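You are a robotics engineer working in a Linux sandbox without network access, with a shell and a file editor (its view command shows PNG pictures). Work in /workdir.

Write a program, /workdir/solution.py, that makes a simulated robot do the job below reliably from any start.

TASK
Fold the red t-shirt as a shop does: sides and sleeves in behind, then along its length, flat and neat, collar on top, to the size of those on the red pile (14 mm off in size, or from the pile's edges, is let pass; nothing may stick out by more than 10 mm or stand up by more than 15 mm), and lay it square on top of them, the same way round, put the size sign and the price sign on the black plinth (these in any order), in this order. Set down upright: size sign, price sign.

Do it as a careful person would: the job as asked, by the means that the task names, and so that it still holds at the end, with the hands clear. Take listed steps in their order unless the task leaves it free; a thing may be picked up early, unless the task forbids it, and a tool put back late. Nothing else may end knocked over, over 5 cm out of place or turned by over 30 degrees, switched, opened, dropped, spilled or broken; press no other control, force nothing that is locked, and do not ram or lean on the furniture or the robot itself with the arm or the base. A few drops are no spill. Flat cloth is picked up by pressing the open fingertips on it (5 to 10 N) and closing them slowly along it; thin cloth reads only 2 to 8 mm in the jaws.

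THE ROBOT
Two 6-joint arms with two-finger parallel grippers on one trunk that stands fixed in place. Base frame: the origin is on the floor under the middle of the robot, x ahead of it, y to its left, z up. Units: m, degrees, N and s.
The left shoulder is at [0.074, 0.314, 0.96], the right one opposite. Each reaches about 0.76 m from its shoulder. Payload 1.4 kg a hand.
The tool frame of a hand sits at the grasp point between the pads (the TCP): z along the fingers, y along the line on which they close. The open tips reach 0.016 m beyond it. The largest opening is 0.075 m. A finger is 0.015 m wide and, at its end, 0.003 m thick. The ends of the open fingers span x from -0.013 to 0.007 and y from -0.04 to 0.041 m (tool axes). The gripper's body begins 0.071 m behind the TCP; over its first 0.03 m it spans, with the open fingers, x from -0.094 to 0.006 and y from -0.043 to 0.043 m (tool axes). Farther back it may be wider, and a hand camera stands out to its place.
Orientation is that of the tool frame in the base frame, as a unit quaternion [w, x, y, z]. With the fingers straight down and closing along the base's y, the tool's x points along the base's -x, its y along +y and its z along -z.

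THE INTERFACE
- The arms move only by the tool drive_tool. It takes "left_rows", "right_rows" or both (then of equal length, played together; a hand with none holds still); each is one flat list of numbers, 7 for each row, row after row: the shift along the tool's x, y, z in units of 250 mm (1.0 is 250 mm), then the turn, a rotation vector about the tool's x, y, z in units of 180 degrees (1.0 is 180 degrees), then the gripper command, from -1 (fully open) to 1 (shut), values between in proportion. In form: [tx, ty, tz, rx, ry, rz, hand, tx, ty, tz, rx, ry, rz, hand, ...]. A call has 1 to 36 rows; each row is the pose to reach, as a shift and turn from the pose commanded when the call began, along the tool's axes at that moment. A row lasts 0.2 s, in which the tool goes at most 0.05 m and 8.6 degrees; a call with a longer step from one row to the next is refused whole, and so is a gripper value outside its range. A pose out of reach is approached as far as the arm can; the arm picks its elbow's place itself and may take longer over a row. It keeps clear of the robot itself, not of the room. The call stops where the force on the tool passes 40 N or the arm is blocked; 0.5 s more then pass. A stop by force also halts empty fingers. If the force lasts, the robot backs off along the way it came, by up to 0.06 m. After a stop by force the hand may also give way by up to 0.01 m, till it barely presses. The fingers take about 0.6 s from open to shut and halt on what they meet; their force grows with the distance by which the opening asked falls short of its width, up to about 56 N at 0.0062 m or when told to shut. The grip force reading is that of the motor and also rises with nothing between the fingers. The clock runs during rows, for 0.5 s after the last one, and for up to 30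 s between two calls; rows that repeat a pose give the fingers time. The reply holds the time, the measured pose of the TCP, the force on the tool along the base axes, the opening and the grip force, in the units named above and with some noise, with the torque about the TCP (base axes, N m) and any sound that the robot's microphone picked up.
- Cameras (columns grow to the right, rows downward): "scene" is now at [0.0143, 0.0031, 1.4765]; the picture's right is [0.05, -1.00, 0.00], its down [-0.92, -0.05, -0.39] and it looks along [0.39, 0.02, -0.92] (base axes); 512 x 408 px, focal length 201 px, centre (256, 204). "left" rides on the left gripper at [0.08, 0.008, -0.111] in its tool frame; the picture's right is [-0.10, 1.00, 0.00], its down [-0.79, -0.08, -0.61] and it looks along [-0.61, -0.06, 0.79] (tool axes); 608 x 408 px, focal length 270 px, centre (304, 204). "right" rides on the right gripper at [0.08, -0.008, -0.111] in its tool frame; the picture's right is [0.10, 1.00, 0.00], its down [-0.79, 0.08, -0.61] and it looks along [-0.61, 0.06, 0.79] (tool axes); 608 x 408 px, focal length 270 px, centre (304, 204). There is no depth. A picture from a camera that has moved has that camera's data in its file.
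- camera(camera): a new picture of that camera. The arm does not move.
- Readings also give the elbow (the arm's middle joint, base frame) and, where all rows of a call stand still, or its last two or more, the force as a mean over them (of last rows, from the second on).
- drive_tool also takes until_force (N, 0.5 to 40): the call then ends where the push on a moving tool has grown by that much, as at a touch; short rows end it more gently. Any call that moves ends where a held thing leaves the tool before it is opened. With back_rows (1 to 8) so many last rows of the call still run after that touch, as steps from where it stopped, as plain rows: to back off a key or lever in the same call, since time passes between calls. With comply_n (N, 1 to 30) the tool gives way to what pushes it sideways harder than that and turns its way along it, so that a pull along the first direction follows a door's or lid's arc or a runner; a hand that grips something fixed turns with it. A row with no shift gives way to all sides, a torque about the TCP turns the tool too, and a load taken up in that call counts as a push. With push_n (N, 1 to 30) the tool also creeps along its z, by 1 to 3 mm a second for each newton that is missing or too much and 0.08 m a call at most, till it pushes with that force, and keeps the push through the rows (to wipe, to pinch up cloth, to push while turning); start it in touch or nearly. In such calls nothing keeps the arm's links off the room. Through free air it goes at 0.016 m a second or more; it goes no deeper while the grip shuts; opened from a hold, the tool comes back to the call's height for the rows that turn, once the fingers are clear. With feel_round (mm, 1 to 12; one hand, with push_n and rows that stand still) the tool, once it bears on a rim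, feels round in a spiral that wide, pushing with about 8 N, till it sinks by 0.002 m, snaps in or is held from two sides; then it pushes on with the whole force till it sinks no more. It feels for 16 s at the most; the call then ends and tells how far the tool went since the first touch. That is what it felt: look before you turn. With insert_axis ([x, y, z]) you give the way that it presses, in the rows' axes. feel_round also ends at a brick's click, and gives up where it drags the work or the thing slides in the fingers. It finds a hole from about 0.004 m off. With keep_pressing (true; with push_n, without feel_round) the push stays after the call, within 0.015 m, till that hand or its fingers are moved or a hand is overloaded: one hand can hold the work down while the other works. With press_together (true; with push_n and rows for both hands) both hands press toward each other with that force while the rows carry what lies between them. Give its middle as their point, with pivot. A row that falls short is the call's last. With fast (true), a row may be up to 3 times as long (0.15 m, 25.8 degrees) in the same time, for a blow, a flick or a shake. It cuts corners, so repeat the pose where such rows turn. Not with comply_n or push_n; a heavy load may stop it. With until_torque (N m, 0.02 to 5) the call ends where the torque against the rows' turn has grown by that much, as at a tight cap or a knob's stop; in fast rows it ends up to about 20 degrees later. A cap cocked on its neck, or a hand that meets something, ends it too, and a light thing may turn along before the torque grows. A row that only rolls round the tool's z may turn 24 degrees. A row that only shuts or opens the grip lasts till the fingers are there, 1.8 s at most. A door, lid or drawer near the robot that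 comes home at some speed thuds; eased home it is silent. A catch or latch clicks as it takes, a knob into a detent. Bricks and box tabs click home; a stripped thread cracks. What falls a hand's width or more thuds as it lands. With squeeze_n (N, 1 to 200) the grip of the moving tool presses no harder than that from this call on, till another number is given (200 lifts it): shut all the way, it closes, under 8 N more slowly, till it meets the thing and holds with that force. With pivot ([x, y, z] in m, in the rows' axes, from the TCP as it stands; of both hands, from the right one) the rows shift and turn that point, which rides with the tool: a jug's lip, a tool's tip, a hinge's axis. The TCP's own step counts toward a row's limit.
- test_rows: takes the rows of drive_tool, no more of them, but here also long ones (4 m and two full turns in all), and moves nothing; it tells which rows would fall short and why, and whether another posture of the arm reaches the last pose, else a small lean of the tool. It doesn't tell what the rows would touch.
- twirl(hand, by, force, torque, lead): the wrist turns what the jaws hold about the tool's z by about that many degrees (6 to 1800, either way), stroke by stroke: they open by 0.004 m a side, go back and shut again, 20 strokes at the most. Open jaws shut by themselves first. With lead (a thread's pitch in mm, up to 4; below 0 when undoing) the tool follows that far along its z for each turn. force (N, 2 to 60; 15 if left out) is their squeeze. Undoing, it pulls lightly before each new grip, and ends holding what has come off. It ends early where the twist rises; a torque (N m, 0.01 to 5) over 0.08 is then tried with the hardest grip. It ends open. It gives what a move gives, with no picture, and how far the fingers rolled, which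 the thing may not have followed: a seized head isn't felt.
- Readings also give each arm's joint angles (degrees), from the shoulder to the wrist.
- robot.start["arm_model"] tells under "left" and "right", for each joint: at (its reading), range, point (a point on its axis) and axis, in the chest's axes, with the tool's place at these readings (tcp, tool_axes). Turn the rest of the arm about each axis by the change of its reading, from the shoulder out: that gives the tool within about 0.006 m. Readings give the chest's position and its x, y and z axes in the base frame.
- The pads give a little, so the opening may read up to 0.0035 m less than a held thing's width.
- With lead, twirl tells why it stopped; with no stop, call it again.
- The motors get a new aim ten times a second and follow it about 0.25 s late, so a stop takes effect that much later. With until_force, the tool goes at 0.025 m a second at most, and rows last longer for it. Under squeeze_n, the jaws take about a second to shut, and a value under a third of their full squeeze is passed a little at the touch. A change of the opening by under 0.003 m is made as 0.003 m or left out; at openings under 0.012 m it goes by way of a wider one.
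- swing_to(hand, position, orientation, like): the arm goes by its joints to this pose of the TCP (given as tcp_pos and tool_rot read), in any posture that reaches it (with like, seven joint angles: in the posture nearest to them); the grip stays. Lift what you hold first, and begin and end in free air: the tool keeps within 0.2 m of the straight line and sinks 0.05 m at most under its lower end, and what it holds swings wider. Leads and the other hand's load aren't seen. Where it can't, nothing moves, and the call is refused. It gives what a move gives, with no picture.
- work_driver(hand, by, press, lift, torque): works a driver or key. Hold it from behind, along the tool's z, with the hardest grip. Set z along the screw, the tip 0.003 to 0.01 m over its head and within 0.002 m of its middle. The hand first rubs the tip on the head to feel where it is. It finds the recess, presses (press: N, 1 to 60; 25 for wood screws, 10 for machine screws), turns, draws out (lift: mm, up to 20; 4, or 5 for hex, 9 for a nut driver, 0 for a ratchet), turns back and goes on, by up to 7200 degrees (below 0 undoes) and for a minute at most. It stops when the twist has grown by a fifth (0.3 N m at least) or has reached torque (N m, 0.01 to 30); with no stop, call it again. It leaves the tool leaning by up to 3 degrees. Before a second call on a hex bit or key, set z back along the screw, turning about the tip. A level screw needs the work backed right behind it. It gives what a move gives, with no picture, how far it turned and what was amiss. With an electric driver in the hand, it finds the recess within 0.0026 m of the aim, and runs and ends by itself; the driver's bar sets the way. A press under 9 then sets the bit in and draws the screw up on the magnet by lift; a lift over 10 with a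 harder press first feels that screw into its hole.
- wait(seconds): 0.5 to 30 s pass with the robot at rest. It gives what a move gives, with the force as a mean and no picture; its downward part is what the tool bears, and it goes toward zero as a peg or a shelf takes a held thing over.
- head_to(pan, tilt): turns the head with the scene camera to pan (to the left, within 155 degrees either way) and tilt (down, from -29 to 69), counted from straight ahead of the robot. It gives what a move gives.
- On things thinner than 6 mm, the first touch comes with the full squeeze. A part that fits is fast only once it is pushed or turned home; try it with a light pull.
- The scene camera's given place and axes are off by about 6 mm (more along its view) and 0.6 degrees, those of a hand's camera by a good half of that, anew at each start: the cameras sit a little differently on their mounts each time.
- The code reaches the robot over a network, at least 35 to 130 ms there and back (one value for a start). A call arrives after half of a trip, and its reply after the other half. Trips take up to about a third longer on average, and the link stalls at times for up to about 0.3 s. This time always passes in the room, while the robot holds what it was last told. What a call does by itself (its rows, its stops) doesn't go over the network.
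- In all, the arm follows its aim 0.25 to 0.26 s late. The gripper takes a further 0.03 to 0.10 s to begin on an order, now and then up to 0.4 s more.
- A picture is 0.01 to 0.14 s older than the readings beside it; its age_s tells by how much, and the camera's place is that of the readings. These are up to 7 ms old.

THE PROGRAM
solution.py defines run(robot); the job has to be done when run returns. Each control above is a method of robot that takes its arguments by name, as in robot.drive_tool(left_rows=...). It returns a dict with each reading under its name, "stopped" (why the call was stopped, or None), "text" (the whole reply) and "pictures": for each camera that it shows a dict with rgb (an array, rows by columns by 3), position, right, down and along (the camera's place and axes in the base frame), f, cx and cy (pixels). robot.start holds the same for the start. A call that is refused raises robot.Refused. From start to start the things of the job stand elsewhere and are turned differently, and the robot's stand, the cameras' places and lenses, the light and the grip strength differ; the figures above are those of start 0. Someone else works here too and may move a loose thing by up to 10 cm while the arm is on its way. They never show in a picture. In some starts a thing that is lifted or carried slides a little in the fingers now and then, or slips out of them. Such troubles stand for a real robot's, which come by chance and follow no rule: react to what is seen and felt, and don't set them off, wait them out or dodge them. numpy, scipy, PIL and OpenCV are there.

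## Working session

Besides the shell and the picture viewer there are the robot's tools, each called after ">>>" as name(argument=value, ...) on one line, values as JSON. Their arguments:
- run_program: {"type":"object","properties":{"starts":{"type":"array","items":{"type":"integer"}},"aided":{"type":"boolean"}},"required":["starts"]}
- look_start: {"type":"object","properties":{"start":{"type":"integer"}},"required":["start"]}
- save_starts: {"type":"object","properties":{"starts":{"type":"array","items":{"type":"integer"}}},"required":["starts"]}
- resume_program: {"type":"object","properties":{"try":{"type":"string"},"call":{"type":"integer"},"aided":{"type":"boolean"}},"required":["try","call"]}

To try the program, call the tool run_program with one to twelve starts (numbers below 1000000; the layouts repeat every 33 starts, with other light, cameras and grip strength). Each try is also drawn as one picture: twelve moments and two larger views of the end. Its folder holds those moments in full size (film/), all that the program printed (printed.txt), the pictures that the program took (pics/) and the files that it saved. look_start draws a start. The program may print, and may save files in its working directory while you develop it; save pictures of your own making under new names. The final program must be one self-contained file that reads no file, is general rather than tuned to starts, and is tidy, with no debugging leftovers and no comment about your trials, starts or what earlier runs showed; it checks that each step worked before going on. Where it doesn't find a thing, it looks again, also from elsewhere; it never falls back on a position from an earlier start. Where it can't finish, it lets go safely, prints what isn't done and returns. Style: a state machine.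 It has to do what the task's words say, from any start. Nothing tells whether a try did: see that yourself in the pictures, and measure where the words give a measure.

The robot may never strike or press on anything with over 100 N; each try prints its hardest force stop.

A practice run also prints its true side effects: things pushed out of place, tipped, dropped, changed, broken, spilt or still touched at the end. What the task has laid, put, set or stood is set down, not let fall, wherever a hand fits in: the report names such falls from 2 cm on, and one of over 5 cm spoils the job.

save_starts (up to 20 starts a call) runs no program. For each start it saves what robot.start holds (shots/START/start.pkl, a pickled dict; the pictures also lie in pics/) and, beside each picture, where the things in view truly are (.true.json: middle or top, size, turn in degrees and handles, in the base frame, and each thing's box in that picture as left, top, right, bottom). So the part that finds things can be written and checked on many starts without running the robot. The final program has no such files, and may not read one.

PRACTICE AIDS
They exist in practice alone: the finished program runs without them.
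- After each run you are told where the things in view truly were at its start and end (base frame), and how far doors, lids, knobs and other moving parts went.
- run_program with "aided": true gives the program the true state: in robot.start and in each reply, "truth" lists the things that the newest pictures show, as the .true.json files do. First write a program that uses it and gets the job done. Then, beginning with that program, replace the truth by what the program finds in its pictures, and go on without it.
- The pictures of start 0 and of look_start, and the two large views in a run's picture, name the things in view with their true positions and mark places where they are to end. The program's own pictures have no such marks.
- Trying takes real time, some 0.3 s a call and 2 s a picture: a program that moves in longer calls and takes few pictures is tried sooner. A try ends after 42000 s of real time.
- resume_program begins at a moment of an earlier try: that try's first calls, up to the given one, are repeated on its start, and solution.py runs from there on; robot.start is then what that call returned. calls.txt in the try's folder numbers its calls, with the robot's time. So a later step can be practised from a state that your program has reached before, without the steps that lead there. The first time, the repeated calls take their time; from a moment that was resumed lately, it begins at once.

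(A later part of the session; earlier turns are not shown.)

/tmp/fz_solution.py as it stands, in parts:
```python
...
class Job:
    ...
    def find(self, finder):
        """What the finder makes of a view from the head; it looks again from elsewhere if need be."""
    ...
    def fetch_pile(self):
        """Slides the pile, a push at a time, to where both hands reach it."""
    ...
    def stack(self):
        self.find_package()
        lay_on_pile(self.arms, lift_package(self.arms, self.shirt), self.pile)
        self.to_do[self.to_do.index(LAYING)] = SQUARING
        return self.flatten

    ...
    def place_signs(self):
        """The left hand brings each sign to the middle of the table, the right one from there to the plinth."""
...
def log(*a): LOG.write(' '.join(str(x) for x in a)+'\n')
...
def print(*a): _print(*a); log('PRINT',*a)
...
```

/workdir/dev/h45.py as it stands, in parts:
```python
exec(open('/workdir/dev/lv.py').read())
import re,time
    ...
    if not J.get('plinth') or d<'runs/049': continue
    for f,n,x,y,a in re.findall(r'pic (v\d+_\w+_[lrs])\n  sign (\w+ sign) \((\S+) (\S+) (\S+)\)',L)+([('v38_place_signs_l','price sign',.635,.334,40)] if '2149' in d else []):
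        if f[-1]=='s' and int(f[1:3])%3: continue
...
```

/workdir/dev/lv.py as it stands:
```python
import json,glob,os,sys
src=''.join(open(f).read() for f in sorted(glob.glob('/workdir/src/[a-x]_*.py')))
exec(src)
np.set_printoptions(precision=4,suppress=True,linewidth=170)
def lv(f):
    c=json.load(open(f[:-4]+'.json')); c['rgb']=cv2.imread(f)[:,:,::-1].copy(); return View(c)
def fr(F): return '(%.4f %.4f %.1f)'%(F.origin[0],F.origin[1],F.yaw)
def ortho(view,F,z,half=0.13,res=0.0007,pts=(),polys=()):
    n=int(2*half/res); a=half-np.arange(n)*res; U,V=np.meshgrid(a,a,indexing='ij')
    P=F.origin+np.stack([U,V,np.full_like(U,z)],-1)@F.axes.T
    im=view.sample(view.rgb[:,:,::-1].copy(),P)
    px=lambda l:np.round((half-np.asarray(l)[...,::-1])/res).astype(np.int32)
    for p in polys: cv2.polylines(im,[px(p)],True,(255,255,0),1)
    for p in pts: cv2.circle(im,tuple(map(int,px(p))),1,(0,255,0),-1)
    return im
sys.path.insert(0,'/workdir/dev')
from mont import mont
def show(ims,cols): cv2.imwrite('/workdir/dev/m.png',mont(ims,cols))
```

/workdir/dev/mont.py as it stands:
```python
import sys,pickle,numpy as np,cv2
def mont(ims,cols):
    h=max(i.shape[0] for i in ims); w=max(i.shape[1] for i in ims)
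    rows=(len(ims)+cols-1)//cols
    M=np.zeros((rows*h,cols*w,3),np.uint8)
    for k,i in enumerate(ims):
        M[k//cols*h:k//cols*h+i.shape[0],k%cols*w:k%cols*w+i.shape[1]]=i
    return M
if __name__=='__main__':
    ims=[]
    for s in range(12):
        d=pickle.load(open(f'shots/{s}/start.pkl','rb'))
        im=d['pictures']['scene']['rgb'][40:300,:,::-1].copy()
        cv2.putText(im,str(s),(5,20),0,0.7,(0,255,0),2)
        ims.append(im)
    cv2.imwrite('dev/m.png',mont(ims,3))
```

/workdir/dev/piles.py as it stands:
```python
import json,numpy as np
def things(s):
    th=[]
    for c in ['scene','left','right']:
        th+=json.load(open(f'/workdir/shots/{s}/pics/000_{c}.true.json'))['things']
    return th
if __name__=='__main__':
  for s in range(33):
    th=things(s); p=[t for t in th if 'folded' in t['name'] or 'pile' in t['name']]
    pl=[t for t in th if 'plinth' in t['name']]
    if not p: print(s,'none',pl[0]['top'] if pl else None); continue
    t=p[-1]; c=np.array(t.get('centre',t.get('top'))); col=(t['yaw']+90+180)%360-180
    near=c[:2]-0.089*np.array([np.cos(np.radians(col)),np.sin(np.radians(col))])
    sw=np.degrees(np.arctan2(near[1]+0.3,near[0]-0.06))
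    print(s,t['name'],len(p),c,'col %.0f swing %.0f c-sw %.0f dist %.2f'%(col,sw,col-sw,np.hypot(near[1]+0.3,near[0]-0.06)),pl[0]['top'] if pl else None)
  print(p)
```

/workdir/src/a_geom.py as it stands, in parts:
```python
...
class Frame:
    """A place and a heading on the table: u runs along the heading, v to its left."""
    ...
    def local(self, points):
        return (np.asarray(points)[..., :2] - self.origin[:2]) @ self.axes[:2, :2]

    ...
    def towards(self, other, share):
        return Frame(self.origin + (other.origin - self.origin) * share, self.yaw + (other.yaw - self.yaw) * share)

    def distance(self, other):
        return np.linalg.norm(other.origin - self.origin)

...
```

```bash
cd /workdir; grep -E "PUSH" /tmp/fake_start74/log.txt | cut -c1-150 | head -12; for k in $(seq 33 131); do echo -n "$(grep -c PUSH /tmp/fake_start$k/log.txt) "; done; echo; python3 dev/lay.py | cut -c1-75 | awk '{print $1,$3,$9,$10,$11}' | tr '\n' ';'
```

```text
  PUSH right open 13 z [ 0.7  -0.26 -0.67] (0.5788 -0.5249 -19.7) -> (0.6223 -0.4130 17.2) goal (0.4978 -0.1200 4.0) offset -0
  PUSH right open 13 z [ 0.74  0.12 -0.67] (0.6399 -0.4069 17.8) -> (0.6096 -0.3327 26.6) goal (0.4978 -0.1200 4.0) offset 10
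  PUSH right open 13 z [ 0.68  0.4  -0.61] (0.6135 -0.3263 22.7) -> (0.5548 -0.2217 36.0) goal (0.4978 -0.1200 4.0) offset 10
  PUSH right open 21 z [ 0.35  0.33 -0.88] (0.5665 -0.2125 29.6) -> (0.4978 -0.1200 4.0) goal (0.4978 -0.1200 4.0) offset 8
  PUSH right open 36 z [ 0.32 -0.25 -0.91] (0.5075 -0.1217 10.3) -> (0.5424 -0.2366 23.5) goal (0.5871 -0.5297 -14.8) offset -10
  PUSH right open 48 z [ 0.33 -0.3  -0.89] (0.5531 -0.2327 21.8) -> (0.5940 -0.3784 3.5) goal (0.5871 -0.5297 -14.8) offset 7
  PUSH right open 25 z [ 0.4  -0.38 -0.83] (0.5990 -0.3759 3.2) -> (0.5871 -0.5297 -14.8) goal (0.5871 -0.5297 -14.8) offset 9
  PUSH right open 17 z [ 0.42 -0.53 -0.74] (0.6071 -0.5389 -13.4) -> (0.5905 -0.5639 -13.5) goal (0.5871 -0.5297 -14.8) offset 30
  PUSH right open 29 z [ 0.22 -0.46 -0.86] (0.6109 -0.5755 -15.8) -> (0.5975 -0.6023 2.8) goal (0.5871 -0.5297 -14.8) offset -30
  PUSH right open 48 z [ 0.23 -0.39 -0.89] (0.6047 -0.6073 8.4) -> (0.5987 -0.6367 8.3) goal (0.5871 -0.5297 -14.8) offset 30
  PUSH right open 13 z [ 0.76 -0.23 -0.6 ] (0.5895 -0.6378 7.0) -> (0.5811 -0.6090 -14.7) goal (0.5871 -0.5297 -14.8) offset -40
  PUSH right open 13 z [ 0.76 -0.22 -0.62] (0.5900 -0.6036 -19.9) -> (0.5871 -0.5297 -14.8) goal (0.5871 -0.5297 -14.8) offset 36
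4 5 4 4 4 4 4 6 9 4 6 2 4 9 6 4 12 4 7 13 9 6 6 6 7 4 6 4 6 6 9 4 2 4 4 4 4 4 4 4 6 20 4 5 3 4 7 7 4 11 4 8 8 6 8 7 6 6 4 6 5 6 5 8 4 2 4 4 4 4 4 4 4 6 8 4 6 2 4 9 6 4 9 6 6 12 8 6 7 7 7 6 8 4 6 6 11 4 2 
0 0.335 (0.58 -0.28 -18);1 0.235 (0.49 -0.43 -7);2 0.185 (0.53 -0.34 -9);3 0.235 (0.58 -0.35 2);4 0.285 (0.59 -0.28 7);5 0.285 (0.59 -0.30 -3);6 0.235 (0.59 -0.40 6);7 0.285 (0.56 -0.50 0);8 0.335 (0.58 -0.53 -20);9 0.285 (0.57 -0.38 14);10 0.235 (0.57 -0.40 -24);11 0.285 (0.58 -0.27 1);12 0.235 (0.47 -0.31 5);13 0.335 (0.56 -0.50 0);14 0.285 (0.56 -0.50 0);15 0.235 (0.47 -0.41 -8);16 0.335 (0.56 -0.50 0);17 0.235 (0.60 -0.34 -5);18 0.285 (0.56 -0.50 0);19 0.335 (0.57 -0.46 31);20 0.335 (0.56 -0.50 0);21 0.285 (0.56 -0.50 0);22 0.185 (0.41 -0.48 -5);23 0.185 (0.56 -0.50 0);24 0.285 (0.56 -0.50 0);25 0.235 (0.50 -0.39 27);26 0.185 (0.45 -0.47 -36);27 0.235 (0.53 -0.28 -19);28 0.285 (0.60 -0.45 -5);29 0.185 (0.47 -0.44 -24);30 0.285 (0.56 -0.50 0);31 0.285 (0.53 -0.31 -9);32 0.235 (0.51 -0.22 10);
```

```bash
cd /workdir; cat > dev/h46.py <<'E'
exec(open('/workdir/dev/lv.py').read())
import re,ast
R=[]
for d in sorted(glob.glob('runs/05[4-9]_start*')+glob.glob('runs/06?_start*')):
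    if not os.path.exists(d+'/log.txt'): continue
    L=open(d+'/log.txt').read(); i=L.find('STATE return_pile')
    if i<0 or '2128' in d: continue
    F=r'\((\S+) (\S+) (\S+)\)'; mk=lambda a:Frame((float(a[0]),float(a[1])),float(a[2]))
    for loaded,part,last in ((0,L[:i],re.search('STATE stack.*pile '+F,L)),(1,L[i:],re.search('STATE place_signs.*pile '+F,L))):
        P=re.findall(r'PUSH right open (\d+) z \[(.*?)\] '+F+' -> '+F+'.*offset (\S+)',part)
        for k,p in enumerate(P):
            if k+1==len(P) and not last: continue
            got=mk(P[k+1][2:5]) if k+1<len(P) else mk(last.groups()); a,b=mk(p[2:5]),mk(p[5:8])
            if got.distance(a)<0.003: continue
            m=a.towards(b,0.5); w=2*m.local(b.origin); e=(got.origin-b.origin)[:2]@m.axes[:2,:2]
            R.append((loaded,np.array(p[1].split(),float)@m.axes[:,0],*(w*1000),b.yaw-a.yaw,*(e*1000),got.yaw-b.yaw))
    t=re.findall(r'TRUE \w+ ([TB]) (\[.*?\]) (\S+)',L); o=''
    for n in 'TB':
        q=[x for x in t if x[0]==n]
        if q: o+=' %s %.0f mm %.0f deg'%(n,1000*np.linalg.norm(np.subtract(ast.literal_eval(q[0][1]),ast.literal_eval(q[-1][1]))),float(q[-1][2])-float(q[0][2]))
    h=re.search('STATE fetch_pile.*pile '+F,L)
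    if last: print(d[-4:],len(P),((mk(last.groups()).origin-mk(h.groups()).origin)[:2]*1000).round(),round(float(last[3])-float(h[3])),end=' | ')
R=np.array(R); print()
for ld in (0,1):
    r=R[(R[:,0]==ld)&(R[:,3]*(1-2*ld)>60)]; A=np.c_[np.ones(len(r)),r[:,1],r[:,2],r[:,4]]
    for k,n in ((5,'ahead'),(6,'aside'),(7,'yaw')):
        c=np.linalg.lstsq(A,r[:,k],rcond=None)[0]; print(ld,len(r),n,'const,lean,ahead,turn',c.round(2),'mean %.1f sd %.1f -> %.1f'%(r[:,k].mean(),r[:,k].std(),(r[:,k]-A@c).std()))
E
python3 dev/h46.py 2>/dev/null
```

```text
2112 1 [-4.  4.] -7 | 2114 2 [-1. -2.] 0 | 2117 2 [ 8. -6.] 1 | 2120 4 [10. -8.] 1 | 2125 2 [-11.  -2.] 5 | 2131 15 [13. 16.] -8 | 2135 6 [-22.  -9.] 3 | 2138 3 [-5.  2.] 1 | 2139 1 [-14.   7.] -3 | 2144 1 [8. 2.] 1 | 2146 2 [-1. -3.] -2 | 2148 2 [15.  2.] 2 | 2149 1 [22.  3.] 4 | 2151 2 [16.  1.] 1 | 2152 2 [ 2. -1.] 7 | 2154 2 [8. 0.] -9 | 2161 5 [-7. 11.] 10 | 2164 7 [ 21. -17.] -20 | 2175 3 [ 8. -8.] -5 | 2177 1 [12.  3.] -1 | 
0 52 ahead const,lean,ahead,turn [ 0.83 13.52 -0.34 -0.29] mean 6.5 sd 10.0 -> 5.8
0 52 aside const,lean,ahead,turn [-2.69 -5.36 -0.06  0.05] mean -3.6 sd 3.4 -> 2.9
0 52 yaw const,lean,ahead,turn [ 3.11 -5.99 -0.11  0.15] mean 2.6 sd 4.0 -> 2.9
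1 42 ahead const,lean,ahead,turn [ 3.8   5.79 -0.52  0.25] mean -0.0 sd 10.8 -> 6.6
1 42 aside const,lean,ahead,turn [-0.77 -0.19  0.04 -0.06] mean -0.2 sd 3.5 -> 3.4
1 42 yaw const,lean,ahead,turn [ 1.36 -4.02  0.02  0.07] mean -0.3 sd 3.9 -> 3.7
```

```bash
cd /workdir; for s in 2149 2161 2152; do echo $s; awk '/STATE stack/{f=1} /STATE flatten/{f=0} f' runs/055_start$s/log.txt | grep -E "#|package|STATE" | awk '/n=9 .* w=[0-9]\./{g=1} g||/package|STATE/' | cut -c1-175 | sed 's/ wall=[0-9]*//; s/ t=[0-9.]*//' | head -18; done
```

```text
2149
STATE stack call 175 t 361.1 shirt (0.4095 0.0763 0.6) pile (0.5671 -0.1255 7.6)
  package (0.4096 0.0762 0.3) want (0.4095 0.0763 0.6) size [166. 159.]
  #185 l n=9 tip=[445.8 121.8   3.1] d=[ 7. -7.  7.] z=[-0.08 -0.62 -0.78] F=[4.2, 0.8, 9.3] w=6.3 gf=31.4   
  #185 r n=9 tip=[446.6  31.7   5. ] d=[8. 8. 8.] z=[-0.1   0.53 -0.84] F=[4.7, 1.0, 8.5] w=5.9 gf=41.9   
  #186 l n=6 tip=[425.9 128.7  82.6] d=[ 2. -2.  1.] z=[-0.1 -0.6 -0.8] F=[3.5, -1.5, -0.5] w=5.3 gf=57.2   
  #186 r n=6 tip=[425.9  24.8  81.3] d=[ 1.  3. -1.] z=[-0.12  0.51 -0.85] F=[4.3, 3.3, -0.9] w=5.9 gf=40.6   
  #189 l n=9 tip=[335.7 128.9 171.3] d=[-0. -2.  1.] z=[-0.  -0.6 -0.8] F=[3.3, -1.4, 0.3] w=5.3 gf=56.9   
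  #189 r n=9 tip=[336.8  23.1 169.5] d=[ 0.  2. -1.] z=[-0.01  0.51 -0.86] F=[-2.1, -1.9, -2.0] w=5.9 gf=41.0   
  #190 l n=13 tip=[460.  -86.  207.8] d=[ 2. -1.  1.] z=[ 0.08 -0.6  -0.8 ] F=[7.1, -7.5, 2.4] w=5.3 gf=57.3   
  #190 r n=13 tip=[ 472.1 -190.5  207.6] d=[-1.  3.  1.] z=[-0.07  0.5  -0.86] F=[-8.2, 0.0, -3.1] w=5.9 gf=40.9   
  #191 l n=15 tip=[600.4 -66.5  60.1] d=[-2. -1.  2.] z=[ 0.24 -0.71 -0.67] F=[2.7, -2.7, 0.4] w=5.3 gf=56.4   
  #191 r n=15 tip=[ 613.2 -172.1   57.3] d=[-4.  2. -1.] z=[ 0.11  0.54 -0.83] F=[-14.4, -0.3, 1.5] w=5.9 gf=40.5   
  #192 l n=2 tip=[602.5 -66.   57.5] d=[-1. -1. -0.] z=[ 0.25 -0.7  -0.66] F=[5.7, -3.4, 0.7] w=30.4 gf=0.0   
  #192 r n=2 tip=[ 612.1 -171.9   57.5] d=[-5.  2. -0.] z=[ 0.11  0.54 -0.83] F=[4.8, 0.7, 0.1] w=29.7 gf=0.1   
  #193 l n=6 tip=[651.3 -59.1  63.7] d=[-1. -0. -0.] z=[ 0.35 -0.76 -0.55] F=[10.0, -5.9, -2.4] w=30.4 gf=0.1   
  #193 r n=6 tip=[ 667.2 -167.1   63.5] d=[-0.  1. -0.] z=[ 0.27  0.57 -0.78] F=[3.6, 0.0, 0.0] w=29.7 gf=0.1   
  #194 l n=2 tip=[651.5 -61.4  98.2] d=[-1. -3. -2.] z=[ 0.35 -0.76 -0.54] F=[-2.2, 0.9, -1.3] w=30.4 gf=0.1   
  #194 r n=2 tip=[ 667.8 -166.8   98.7] d=[ 1.  1. -2.] z=[ 0.3   0.58 -0.76] F=[-2.6, -0.5, -1.5] w=29.7 gf=0.0   
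2161
STATE stack call 186 t 375.1 shirt (0.4121 0.0678 -1.5) pile (0.5610 -0.1186 7.4)
  package (0.4119 0.0678 -1.6) want (0.4121 0.0678 -1.5) size [167. 157.]
  #196 l n=9 tip=[448.8 113.    4.4] d=[ 6. -7.  6.] z=[-0.11 -0.62 -0.78] F=[-1.9, 1.7, 8.1] w=3.8 gf=60.3   
  #196 r n=9 tip=[447.8  20.2   5.8] d=[7. 6. 9.] z=[-0.08  0.53 -0.84] F=[0.3, -1.3, 9.4] w=5.3 gf=38.5   
  #197 l n=6 tip=[427.4 119.1  80.8] d=[ 0. -3. -1.] z=[-0.13 -0.59 -0.79] F=[6.3, -0.6, -1.4] w=3.6 gf=59.9   
  #197 r n=6 tip=[424.9  13.7  81.3] d=[-1.  1. -1.] z=[-0.1   0.5  -0.86] F=[2.1, 0.7, -0.5] w=5.0 gf=38.4   
  #200 l n=9 tip=[337.6 124.  170.4] d=[-1. -1.  0.] z=[-0.02 -0.6  -0.8 ] F=[4.7, 0.2, 0.3] w=3.6 gf=59.8   
  #200 r n=9 tip=[336.3  14.8 169.3] d=[-1. -0. -1.] z=[ 0.01  0.5  -0.86] F=[4.4, 2.5, 0.0] w=5.0 gf=38.1   
  #201 l n=13 tip=[451.4 -78.1 207.8] d=[ 0. -1.  1.] z=[ 0.06 -0.59 -0.81] F=[-9.5, 6.6, -4.2] w=3.6 gf=60.2   
  #201 r n=13 tip=[ 464.8 -185.5  206.2] d=[-2.  1. -1.] z=[-0.06  0.5  -0.87] F=[-5.5, -0.2, -2.2] w=5.0 gf=38.9   
  #202 l n=15 tip=[592.9 -59.6  57.8] d=[-3. -1. -0.] z=[ 0.22 -0.69 -0.69] F=[12.8, -6.8, -2.0] w=3.6 gf=60.1   
  #202 r n=15 tip=[ 609.5 -167.3   58.3] d=[-2.  0.  0.] z=[ 0.1   0.54 -0.84] F=[3.2, 1.2, 0.5] w=5.0 gf=37.9   
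  #203 l n=2 tip=[595.2 -60.3  59.8] d=[-1. -2.  2.] z=[ 0.22 -0.69 -0.69] F=[-5.3, 2.6, -0.3] w=29.5 gf=0.1   
  #203 r n=2 tip=[ 610.9 -167.8   56.8] d=[-1. -0. -1.] z=[ 0.11  0.54 -0.84] F=[6.9, 1.0, 0.0] w=30.0 gf=0.0   
  #204 l n=6 tip=[644.6 -52.3  64.7] d=[-1. -0.  1.] z=[ 0.33 -0.74 -0.58] F=[10.3, -5.0, -1.8] w=29.5 gf=0.0   
  #204 r n=6 tip=[ 661.7 -161.4   64.5] d=[ 0. -0.  1.] z=[ 0.26  0.57 -0.78] F=[-12.8, -0.4, -0.7] w=30.0 gf=0.0   
  #205 l n=2 tip=[645.  -52.2  96.6] d=[-1. -0. -3.] z=[ 0.34 -0.75 -0.57] F=[-8.2, 3.6, -1.3] w=29.5 gf=0.1   
  #205 r n=2 tip=[ 661.8 -160.1   98.3] d=[ 0.  1. -1.] z=[ 0.28  0.58 -0.77] F=[3.6, 0.9, -0.9] w=30.0 gf=0.2   
2152
STATE stack call 200 t 417.1 shirt (0.4090 0.0732 0.5) pile (0.5432 -0.1217 8.7)
  package (0.4092 0.0731 0.5) want (0.4090 0.0732 0.5) size [168. 156.]
  #210 l n=9 tip=[445.1 119.5   5.7] d=[ 7. -6.  7.] z=[-0.08 -0.62 -0.78] F=[3.4, 1.1, 9.2] w=5.6 gf=33.1   
  #210 r n=9 tip=[448.   27.8   6. ] d=[9. 7. 8.] z=[-0.09  0.53 -0.84] F=[5.3, -0.8, 9.3] w=5.6 gf=30.5   
  #211 l n=6 tip=[423.4 126.   81.6] d=[ 0. -2. -0.] z=[-0.1  -0.6  -0.79] F=[3.3, -0.2, -4.1] w=5.6 gf=31.9   
  #211 r n=6 tip=[425.8  21.9  81.7] d=[-0.  3. -0.] z=[-0.12  0.51 -0.85] F=[4.5, 3.2, -2.1] w=5.6 gf=30.2   
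  #214 l n=9 tip=[334.1 126.4 169.7] d=[-1. -1. -0.] z=[-0.   -0.59 -0.8 ] F=[5.9, -0.9, 1.1] w=5.6 gf=31.6   
  #214 r n=9 tip=[337.1  19.5 168.9] d=[-1.  2. -1.] z=[-0.01  0.5  -0.86] F=[5.1, 4.4, 1.1] w=5.3 gf=29.7   
  #215 l n=12 tip=[432.6 -84.9 207.6] d=[-1. -2.  1.] z=[ 0.09 -0.59 -0.8 ] F=[6.6, -5.9, 1.7] w=5.6 gf=31.6   
  #215 r n=12 tip=[ 450.9 -190.4  207.4] d=[-1.  1.  0.] z=[-0.08  0.49 -0.87] F=[0.6, 0.3, 0.4] w=5.3 gf=30.1   
  #216 l n=15 tip=[575.1 -62.6  57.7] d=[-3. -2. -0.] z=[ 0.19 -0.66 -0.73] F=[-11.9, 5.3, 1.4] w=5.6 gf=32.1   
  #216 r n=15 tip=[ 592.4 -168.1   58.7] d=[-4.  1.  1.] z=[ 0.04  0.53 -0.85] F=[-10.8, -1.0, 1.0] w=5.0 gf=50.4   
  #217 l n=2 tip=[575.3 -62.2  56.5] d=[-2. -1. -2.] z=[ 0.19 -0.66 -0.73] F=[5.2, -3.5, 0.9] w=30.5 gf=0.1   
  #217 r n=2 tip=[ 594.5 -168.4   57.2] d=[-2.  1. -1.] z=[ 0.05  0.53 -0.85] F=[4.6, 0.4, 0.6] w=30.0 gf=0.1   
  #218 l n=6 tip=[626.1 -52.8  63. ] d=[-1.  0. -1.] z=[ 0.3  -0.71 -0.63] F=[12.8, -7.2, -3.1] w=30.5 gf=0.0   
  #218 r n=6 tip=[ 645.5 -161.6   64.2] d=[-0.  0.  0.] z=[ 0.21  0.56 -0.8 ] F=[-14.4, -0.1, 0.1] w=30.0 gf=0.2   
  #219 l n=2 tip=[626.  -53.5  99. ] d=[-1. -0. -2.] z=[ 0.31 -0.72 -0.62] F=[8.8, -4.8, -0.5] w=30.5 gf=0.0   
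  #219 r n=2 tip=[ 646.6 -161.4   97.9] d=[ 1.  0. -2.] z=[ 0.23  0.56 -0.79] F=[1.8, 0.9, -0.6] w=30.0 gf=0.1   
```

```bash
cd /workdir; wc -l src/*.py; cat src/g_job.py
```

```text
  223 src/a_geom.py
  187 src/b_view.py
  101 src/b_view2.py
  132 src/c_cal.py
  172 src/d_arms.py
  268 src/e_cloth.py
   94 src/e_pile.py
   94 src/f_signs.py
  313 src/g_job.py
 1584 total

# ---------------------------------------------------------------- the job

HEAD_POSES = ((-5, 58), (-25, 52), (20, 64))
FOLDING, LAYING, RETURNING = "folding the t-shirt", "laying it on the pile", "sliding the pile back"
SQUARING, SIGNS = "getting it square with the pile", "standing the signs on the plinth"
ATTEMPTS, VISITS = 4, 16  # how often a state may fail, and how often it may be entered
PILE_MEETS, PACKAGE_MEETS = -0.12, 0.07  # the y at which both hands reach the pile and the folded t-shirt
PILE_REACH = 0.6  # the largest x at which they reach the pile there


class Job:
    """A state machine. Each state looks, acts, checks the outcome and gives the next state."""

    def __init__(self, robot):
        self.robot = robot
        self.arms = Arms(robot)
        self.table = self.edge = self.plinth = self.pile = self.home = self.shirt = self.spot = None
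        self.sides, self.visits = list(HANDS), []
        self.to_do = [FOLDING, LAYING, SIGNS]

    def run(self):
        state, failures = self.survey, []
        while state:
            self.visits.append(state)
            if failures.count(state) >= ATTEMPTS or self.visits.count(state) > VISITS:
                state = self.return_pile if state in (self.fetch_pile, self.stack, self.flatten) else None
                continue
            try:
                state = state()
            except (Failed, self.robot.Refused) as trouble:
                print(f"{state.__name__}: {trouble}")
                failures.append(state)
                if not self.let_go():
                    break
        print("Not done: " + ", ".join(self.to_do) if self.to_do else "The job is done.")

    # ------------------------------------------------------------ looking

    def find(self, finder):
        """What the finder makes of a view from the head; it looks again from elsewhere if need be."""
        for attempt, pose in enumerate(HEAD_POSES):
            if attempt:
                self.arms.turn_head(*pose)
            try:
                return finder(self.arms.look("scene"))
            except Failed as trouble:
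                last = trouble
            finally:
                if attempt:
                    self.arms.turn_head(*HEAD_POSES[0])
        raise last

    def find_shirt(self, outline, keep=off_cuffs, turned=0):
        """Finds the shirt anew by the outline that it should have by now. Gives the view, with the pile left out."""
        def finder(view):
            view = view.without(self.pile, PILE * 1.05, PILE_TOP)
            yaws = self.shirt.yaw + np.arange(-30, turned + 31, 3)
            score, frame = match_outline(view, view.red_mask(), outline, CLOTH, yaws)
            if score < 0.6:
                raise Failed("the t-shirt does not have the shape that it should")
            return view, fit_outline(view.lift(view.cloth_edges(), 0.003), frame, outline, keep)[0]

        view, self.shirt = self.find(finder)
        return view

    def find_unmoved_part(self):
        """Finds the shirt by the parts that the fold of the present side leaves where they are."""
        sign = SIGN[self.sides[0]]
        outline, sure = (SHIRT, off_cuffs) if len(self.sides) == 2 else (HALF_FOLDED, off_lower_sides)
        return self.find_shirt(outline, lambda local: sure(local) & (sign * local[:, 1] < 0.045))

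    def find_package(self):
        def finder(view):
            view = view.without(self.pile, PILE * 1.05, PILE_TOP)
            return view, find_block(view, PACKAGE, PACKAGE_TOP, self.shirt)

        view, self.shirt = self.find(finder)
        return view

    def find_pile(self, outline, top):
        self.pile = self.find(lambda view: find_block(view.without(self.shirt, outline, top), PILE, PILE_TOP, self.pile))

    def locate_sign(self, view, name):
        return find_sign(view, self.table, self.plinth, name)

    def find_signs(self):
        return {name: self.find(lambda view: self.locate_sign(view, name)) for name in SIGN_NAMES}

    # ------------------------------------------------------------ helpers

    def park(self, hands=HANDS):
        for hand in hands:
            self.arms.park(hand)

    def choose_spot(self):
        """The place for the folding: near the robot, and far enough from the pile for the hands to work."""
        self.spot = Frame((max(self.edge + 0.012, 0.265), max(self.pile.world(PILE)[:, 1].max() + 0.205, 0)), 0)

    def meeting(self):
        return Frame((max(self.edge + 0.095, 0.4), PACKAGE_MEETS), 0)

    def slide_pile(self, goal, stances):
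        push, stroke = plan_push(self.pile, goal, stances, [Block(self.plinth, PLINTH, PLINTH_TOP)])
        push_pile(self.arms, *stroke)
        self.pile = push.end

    def let_go(self):
        """Lowers what is held, opens the hands and takes them away."""
        arms = self.arms
        try:
            for hand in HANDS[::-1]:
                if arms.opening[hand] < HOLDS_CLOTH < arms.width(hand):
                    arms.shift({hand: UP * min(SIGN_GRIP - arms.height(hand), 0)}, until_force=25)
                arms.grip([hand], max(arms.opening[hand], min(arms.width(hand) + 0.03, FULL_OPEN)), 3,
                          squeeze_n=FULL_SQUEEZE)
                arms.rise([hand], 0.12)
            self.park(sorted(HANDS, key=lambda hand: -arms.tip(hand)[0][0]))
        except (Failed, self.robot.Refused) as trouble:
            print(f"The hands could not be taken away: {trouble}")
            return False
        return True

    def bring_sign(self, hand, name, signs, goals):
        """Takes a sign to one of the goals, with a close look from over it before the grip."""
        blocks = [Block(self.plinth, PLINTH, PLINTH_TOP), Block(self.pile, CORNERS * (LENGTH, WIDTH) / 2, 0.08)]
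        blocks += [signs[other] for other in SIGN_NAMES if other != name]
        sign = signs[name]
        for _ in range(4):
            grip, goal, route = plan_sign(hand, sign, goals, self.table, blocks)
            self.arms.travel(hand, *grip.hover(sign.frame, sign.base), grip.opening)
            before, sign = sign.frame, self.locate_sign(self.arms.look(hand), name)
            turned = wrap(sign.frame.yaw - before.yaw, 180)
            sign = sign_block(Frame(sign.frame.origin, before.yaw + turned), sign.base)
            route = grip.possible(sign.frame, sign.base, blocks) and sign_route(grip, sign, goal, self.table, blocks)
            if route and sign.frame.distance(before) < 0.015 and abs(turned) < 20:
                move_sign(self.arms, sign, grip, goal, route)
                if goal.base and not stands_upright(self.arms.look(hand), self.table, self.plinth, name):
                    self.to_do.append(f"standing the {name} upright")
                return self.park([hand])
        raise Failed(f"the {name} is not where the hand can take it")

    def free_places(self, xs, ys, yaws, signs, name):
        """Places on the table that are well clear of the other sign."""
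        frames = [Frame((x, y), yaw) for x, y, yaw in itertools.product(xs, ys, yaws)]
        return [sign_block(frame) for frame in frames if inside(frame.origin, self.table) > 0.055
                and all(frame.distance(sign.frame) > 0.11 for other, sign in signs.items() if other != name)]

    # ------------------------------------------------------------ states

    def survey(self):
        """Calibrates hands and cameras on the open shirt, and finds the things."""
        arms = self.arms
        arms.calibration = Calibration()
        self.park()
        arms.turn_head(*HEAD_POSES[0])
        shirt = self.find(find_open_shirt)
        shots = [arms.shot("scene")]
        for hand in HANDS:
            for posture in survey_poses(hand, shirt, 8):
                arms.swing(hand, posture.joints, FULL_OPEN)
                shots.append(arms.shot(hand))
            arms.park(hand)
        if self.find(find_open_shirt).distance(shirt) > 0.004:
            raise Failed("the t-shirt has been moved")
        self.shirt, shares = arms.calibration.fit(shots, shirt)
        if np.median(shares) < 0.7:
            raise Failed("the views of the t-shirt don't agree")
        self.table = self.find(find_table)
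        xs = np.arange(0.1, 0.6, 0.002)
        self.edge = xs[np.argmax(inside(np.column_stack([xs, 0 * xs]), self.table) > 0)]
        self.plinth = self.find(lambda view: find_plinth(view, self.table))
        self.find_pile(SHIRT, CLOTH)
        self.choose_spot()
        return self.clear_room

    def clear_room(self):
        """Stands the signs aside where they are in the way of the folding."""
        room = hull(np.vstack([self.shirt.world(SHIRT), self.spot.world(CORNERS * (0.2, 0.225) + (0.17, 0)),
                               self.meeting().world([(0.02, 0.225), (0.12, 0.225)])]))
        signs = self.find_signs()
        in_the_way = [name for name in SIGN_NAMES if gap(signs[name].outline, room) < 0.025]
        if not in_the_way:
            return self.centre_shirt
        name = max(in_the_way, key=lambda name: signs[name].frame.origin[1])
        goals = self.free_places(np.arange(0.3, 0.6, 0.03), np.arange(0.3, 0.6, 0.03), (0, 90, 180, 270), signs, name)
        goals = sorted((goal for goal in goals if gap(goal.outline, room) > 0.06),
                       key=lambda goal: goal.frame.distance(signs[name].frame) + 0.5 * abs(goal.frame.origin[0] - 0.42))
        self.bring_sign("left", name, signs, goals)
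        return self.clear_room

    def centre_shirt(self):
        """Draws the open shirt to where both arms reach all of it."""
        self.find_shirt(SHIRT)
        ahead, aside = self.spot.local(self.shirt.at(0.2, 0)) - (0.2, 0)
        if ahead > 0.025 or abs(aside) > 0.025 or abs(self.shirt.yaw) > 6:
            u = 0.04 if ahead > 0.45 * abs(aside) else 0.17  # drawn sideways by its hem, it would wrinkle
            holds = {hand: (u, 0.1 * SIGN[hand], 0, 0) for hand in HANDS}
            press_and_drag(self.arms, holds, self.shirt.way_to(self.spot))
            self.park()
            self.shirt = self.spot
            self.find_shirt(SHIRT)
        return self.fold_hem_corner

    def fold_hem_corner(self):
        hand = self.sides[0]
        self.find_shirt(SHIRT if len(self.sides) == 2 else HALF_FOLDED)
        fold_corner(self.arms, hand, self.shirt)
        self.park([hand])
        return self.fold_side

    def fold_side(self):
        hand = self.sides[0]
        view = self.find_unmoved_part()
        fold_sleeve(self.arms, hand, self.shirt, find_sleeve(view, self.shirt, SIGN[hand]))
        self.park([hand])
        self.sides.pop(0)
        return self.fold_hem_corner if self.sides else self.turn_round

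    def turn_round(self):
        """Turns the collar to the robot, so that it points away after the last fold, as on the pile."""
        self.find_shirt(STRIP, off_lower_sides, turned=90)
        if self.shirt.yaw > 160:
            return self.fold_length
        middle = self.spot.moved(STRIP_LENGTH / 2 - 0.01 * (self.spot.origin[0] > self.edge + 0.03), 0, 176)
        quarter_turn(self.arms, self.shirt, middle.moved(-STRIP_LENGTH / 2, 0))
        self.park(HANDS[::-1])
        return self.turn_round

    def fold_length(self):
        view = self.find_shirt(STRIP, off_lower_sides)
        self.shirt = fold_across(self.arms, view, self.shirt)
        self.park()
        self.to_do.remove(FOLDING)
        return self.line_up

    def line_up(self):
        """Slides the package to the left, which makes room for the pile between the arms."""
        self.find_package()
        goal = self.meeting()
        ahead, aside = goal.local(self.shirt.origin)
        if ahead < 0.03 and -0.012 < aside < 0.025 and abs(self.shirt.yaw) < 12:
            self.find_pile(PACKAGE * 1.05, PACKAGE_TOP)
            self.home = self.pile
            self.to_do.append(RETURNING)
            return self.fetch_pile
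        shift_package(self.arms, "left", self.shirt, goal)
        self.park(["left"])
        self.shirt = goal
        return self.line_up

    def fetch_pile(self):
        """Slides the pile, a push at a time, to where both hands reach it."""
        x, y, _ = self.home.origin
        goal = Frame((np.clip(x - 0.2 * (PILE_MEETS - y), min(x, 0.47), PILE_REACH - 0.035), PILE_MEETS), 4)
        self.find_pile(PACKAGE * 1.05, PACKAGE_TOP)
        x, y, _ = self.pile.origin
        if x < PILE_REACH and y > PILE_MEETS - 0.02 and abs(self.pile.yaw - goal.yaw) < 12:
            return self.stack
        self.slide_pile(goal, BARE_STANCES)
        return self.fetch_pile

    def stack(self):
        self.find_package()
        lay_on_pile(self.arms, lift_package(self.arms, self.shirt), self.pile)
        self.to_do[self.to_do.index(LAYING)] = SQUARING
        return self.flatten

    def flatten(self):
        pat_down(self.arms, self.pile)
        self.park()
        edges = self.find(lambda view: block_edges(view, self.pile, PILE, STACK_TOP))
        self.beyond = np.percentile(np.abs(self.pile.local(edges)), 98, axis=0) - (LENGTH / 2, WIDTH / 2)
        if self.beyond.max() < 0.014:
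            self.to_do.remove(SQUARING)
        return self.return_pile

    def return_pile(self):
        """Slides the pile, a push at a time, back to where it stood, but not tight against the plinth."""
        tight = max(0.025 - gap(self.home.world(PILE), self.plinth.world(PLINTH)), 0)
        goal = Frame(self.home.origin + tight * unit(self.home.origin - self.plinth.origin), 0.75 * self.home.yaw)
        if LAYING in self.to_do:
            self.find_pile(PACKAGE * 1.1, PACKAGE_TOP)
        else:
            self.pile = self.find(lambda view: find_block(view, PILE, STACK_TOP, self.pile))
        leeway = np.interp(self.visits.count(self.return_pile), (4, 8), (1, 1.4))
        if self.pile.distance(self.home) < 0.025 * leeway and abs(self.pile.yaw - self.home.yaw) < 16 * leeway:
            self.to_do.remove(RETURNING)
            return None if LAYING in self.to_do else self.place_signs
        self.slide_pile(goal, LOADED_STANCES)
        return self.return_pile

    def place_signs(self):
        """The left hand brings each sign to the middle of the table, the right one from there to the plinth."""
        signs = self.find_signs()
        waiting = [name for name in SIGN_NAMES if inside(self.plinth.local(signs[name].outline), PLINTH).min() < 0.003]
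        if not waiting:
            self.to_do.remove(SIGNS)
            return None
        name = min(waiting, key=lambda name: signs[name].frame.origin[1])
        if signs[name].frame.origin[1] > 0.06:
            xs = min(self.plinth.origin[0], 0.39) + vec(0, 0.04, 0.08)
            self.bring_sign("left", name, signs, self.free_places(xs, (0, 0.04), (0, 180, 90, 270), signs, name))
        else:
            taken = [self.plinth.local(signs[other].frame.origin)[1] for other in SIGN_NAMES if other not in waiting]
            v = 0.043 if taken and taken[0] < 0 else -0.043
            goals = [sign_block(self.plinth.moved(u, v, yaw), PLINTH_TOP) for u in (0, -0.011) for yaw in (-90, 90)]
            self.bring_sign("right", name, signs, goals)
        return self.place_signs


def run(robot):
    Job(robot).run()
```

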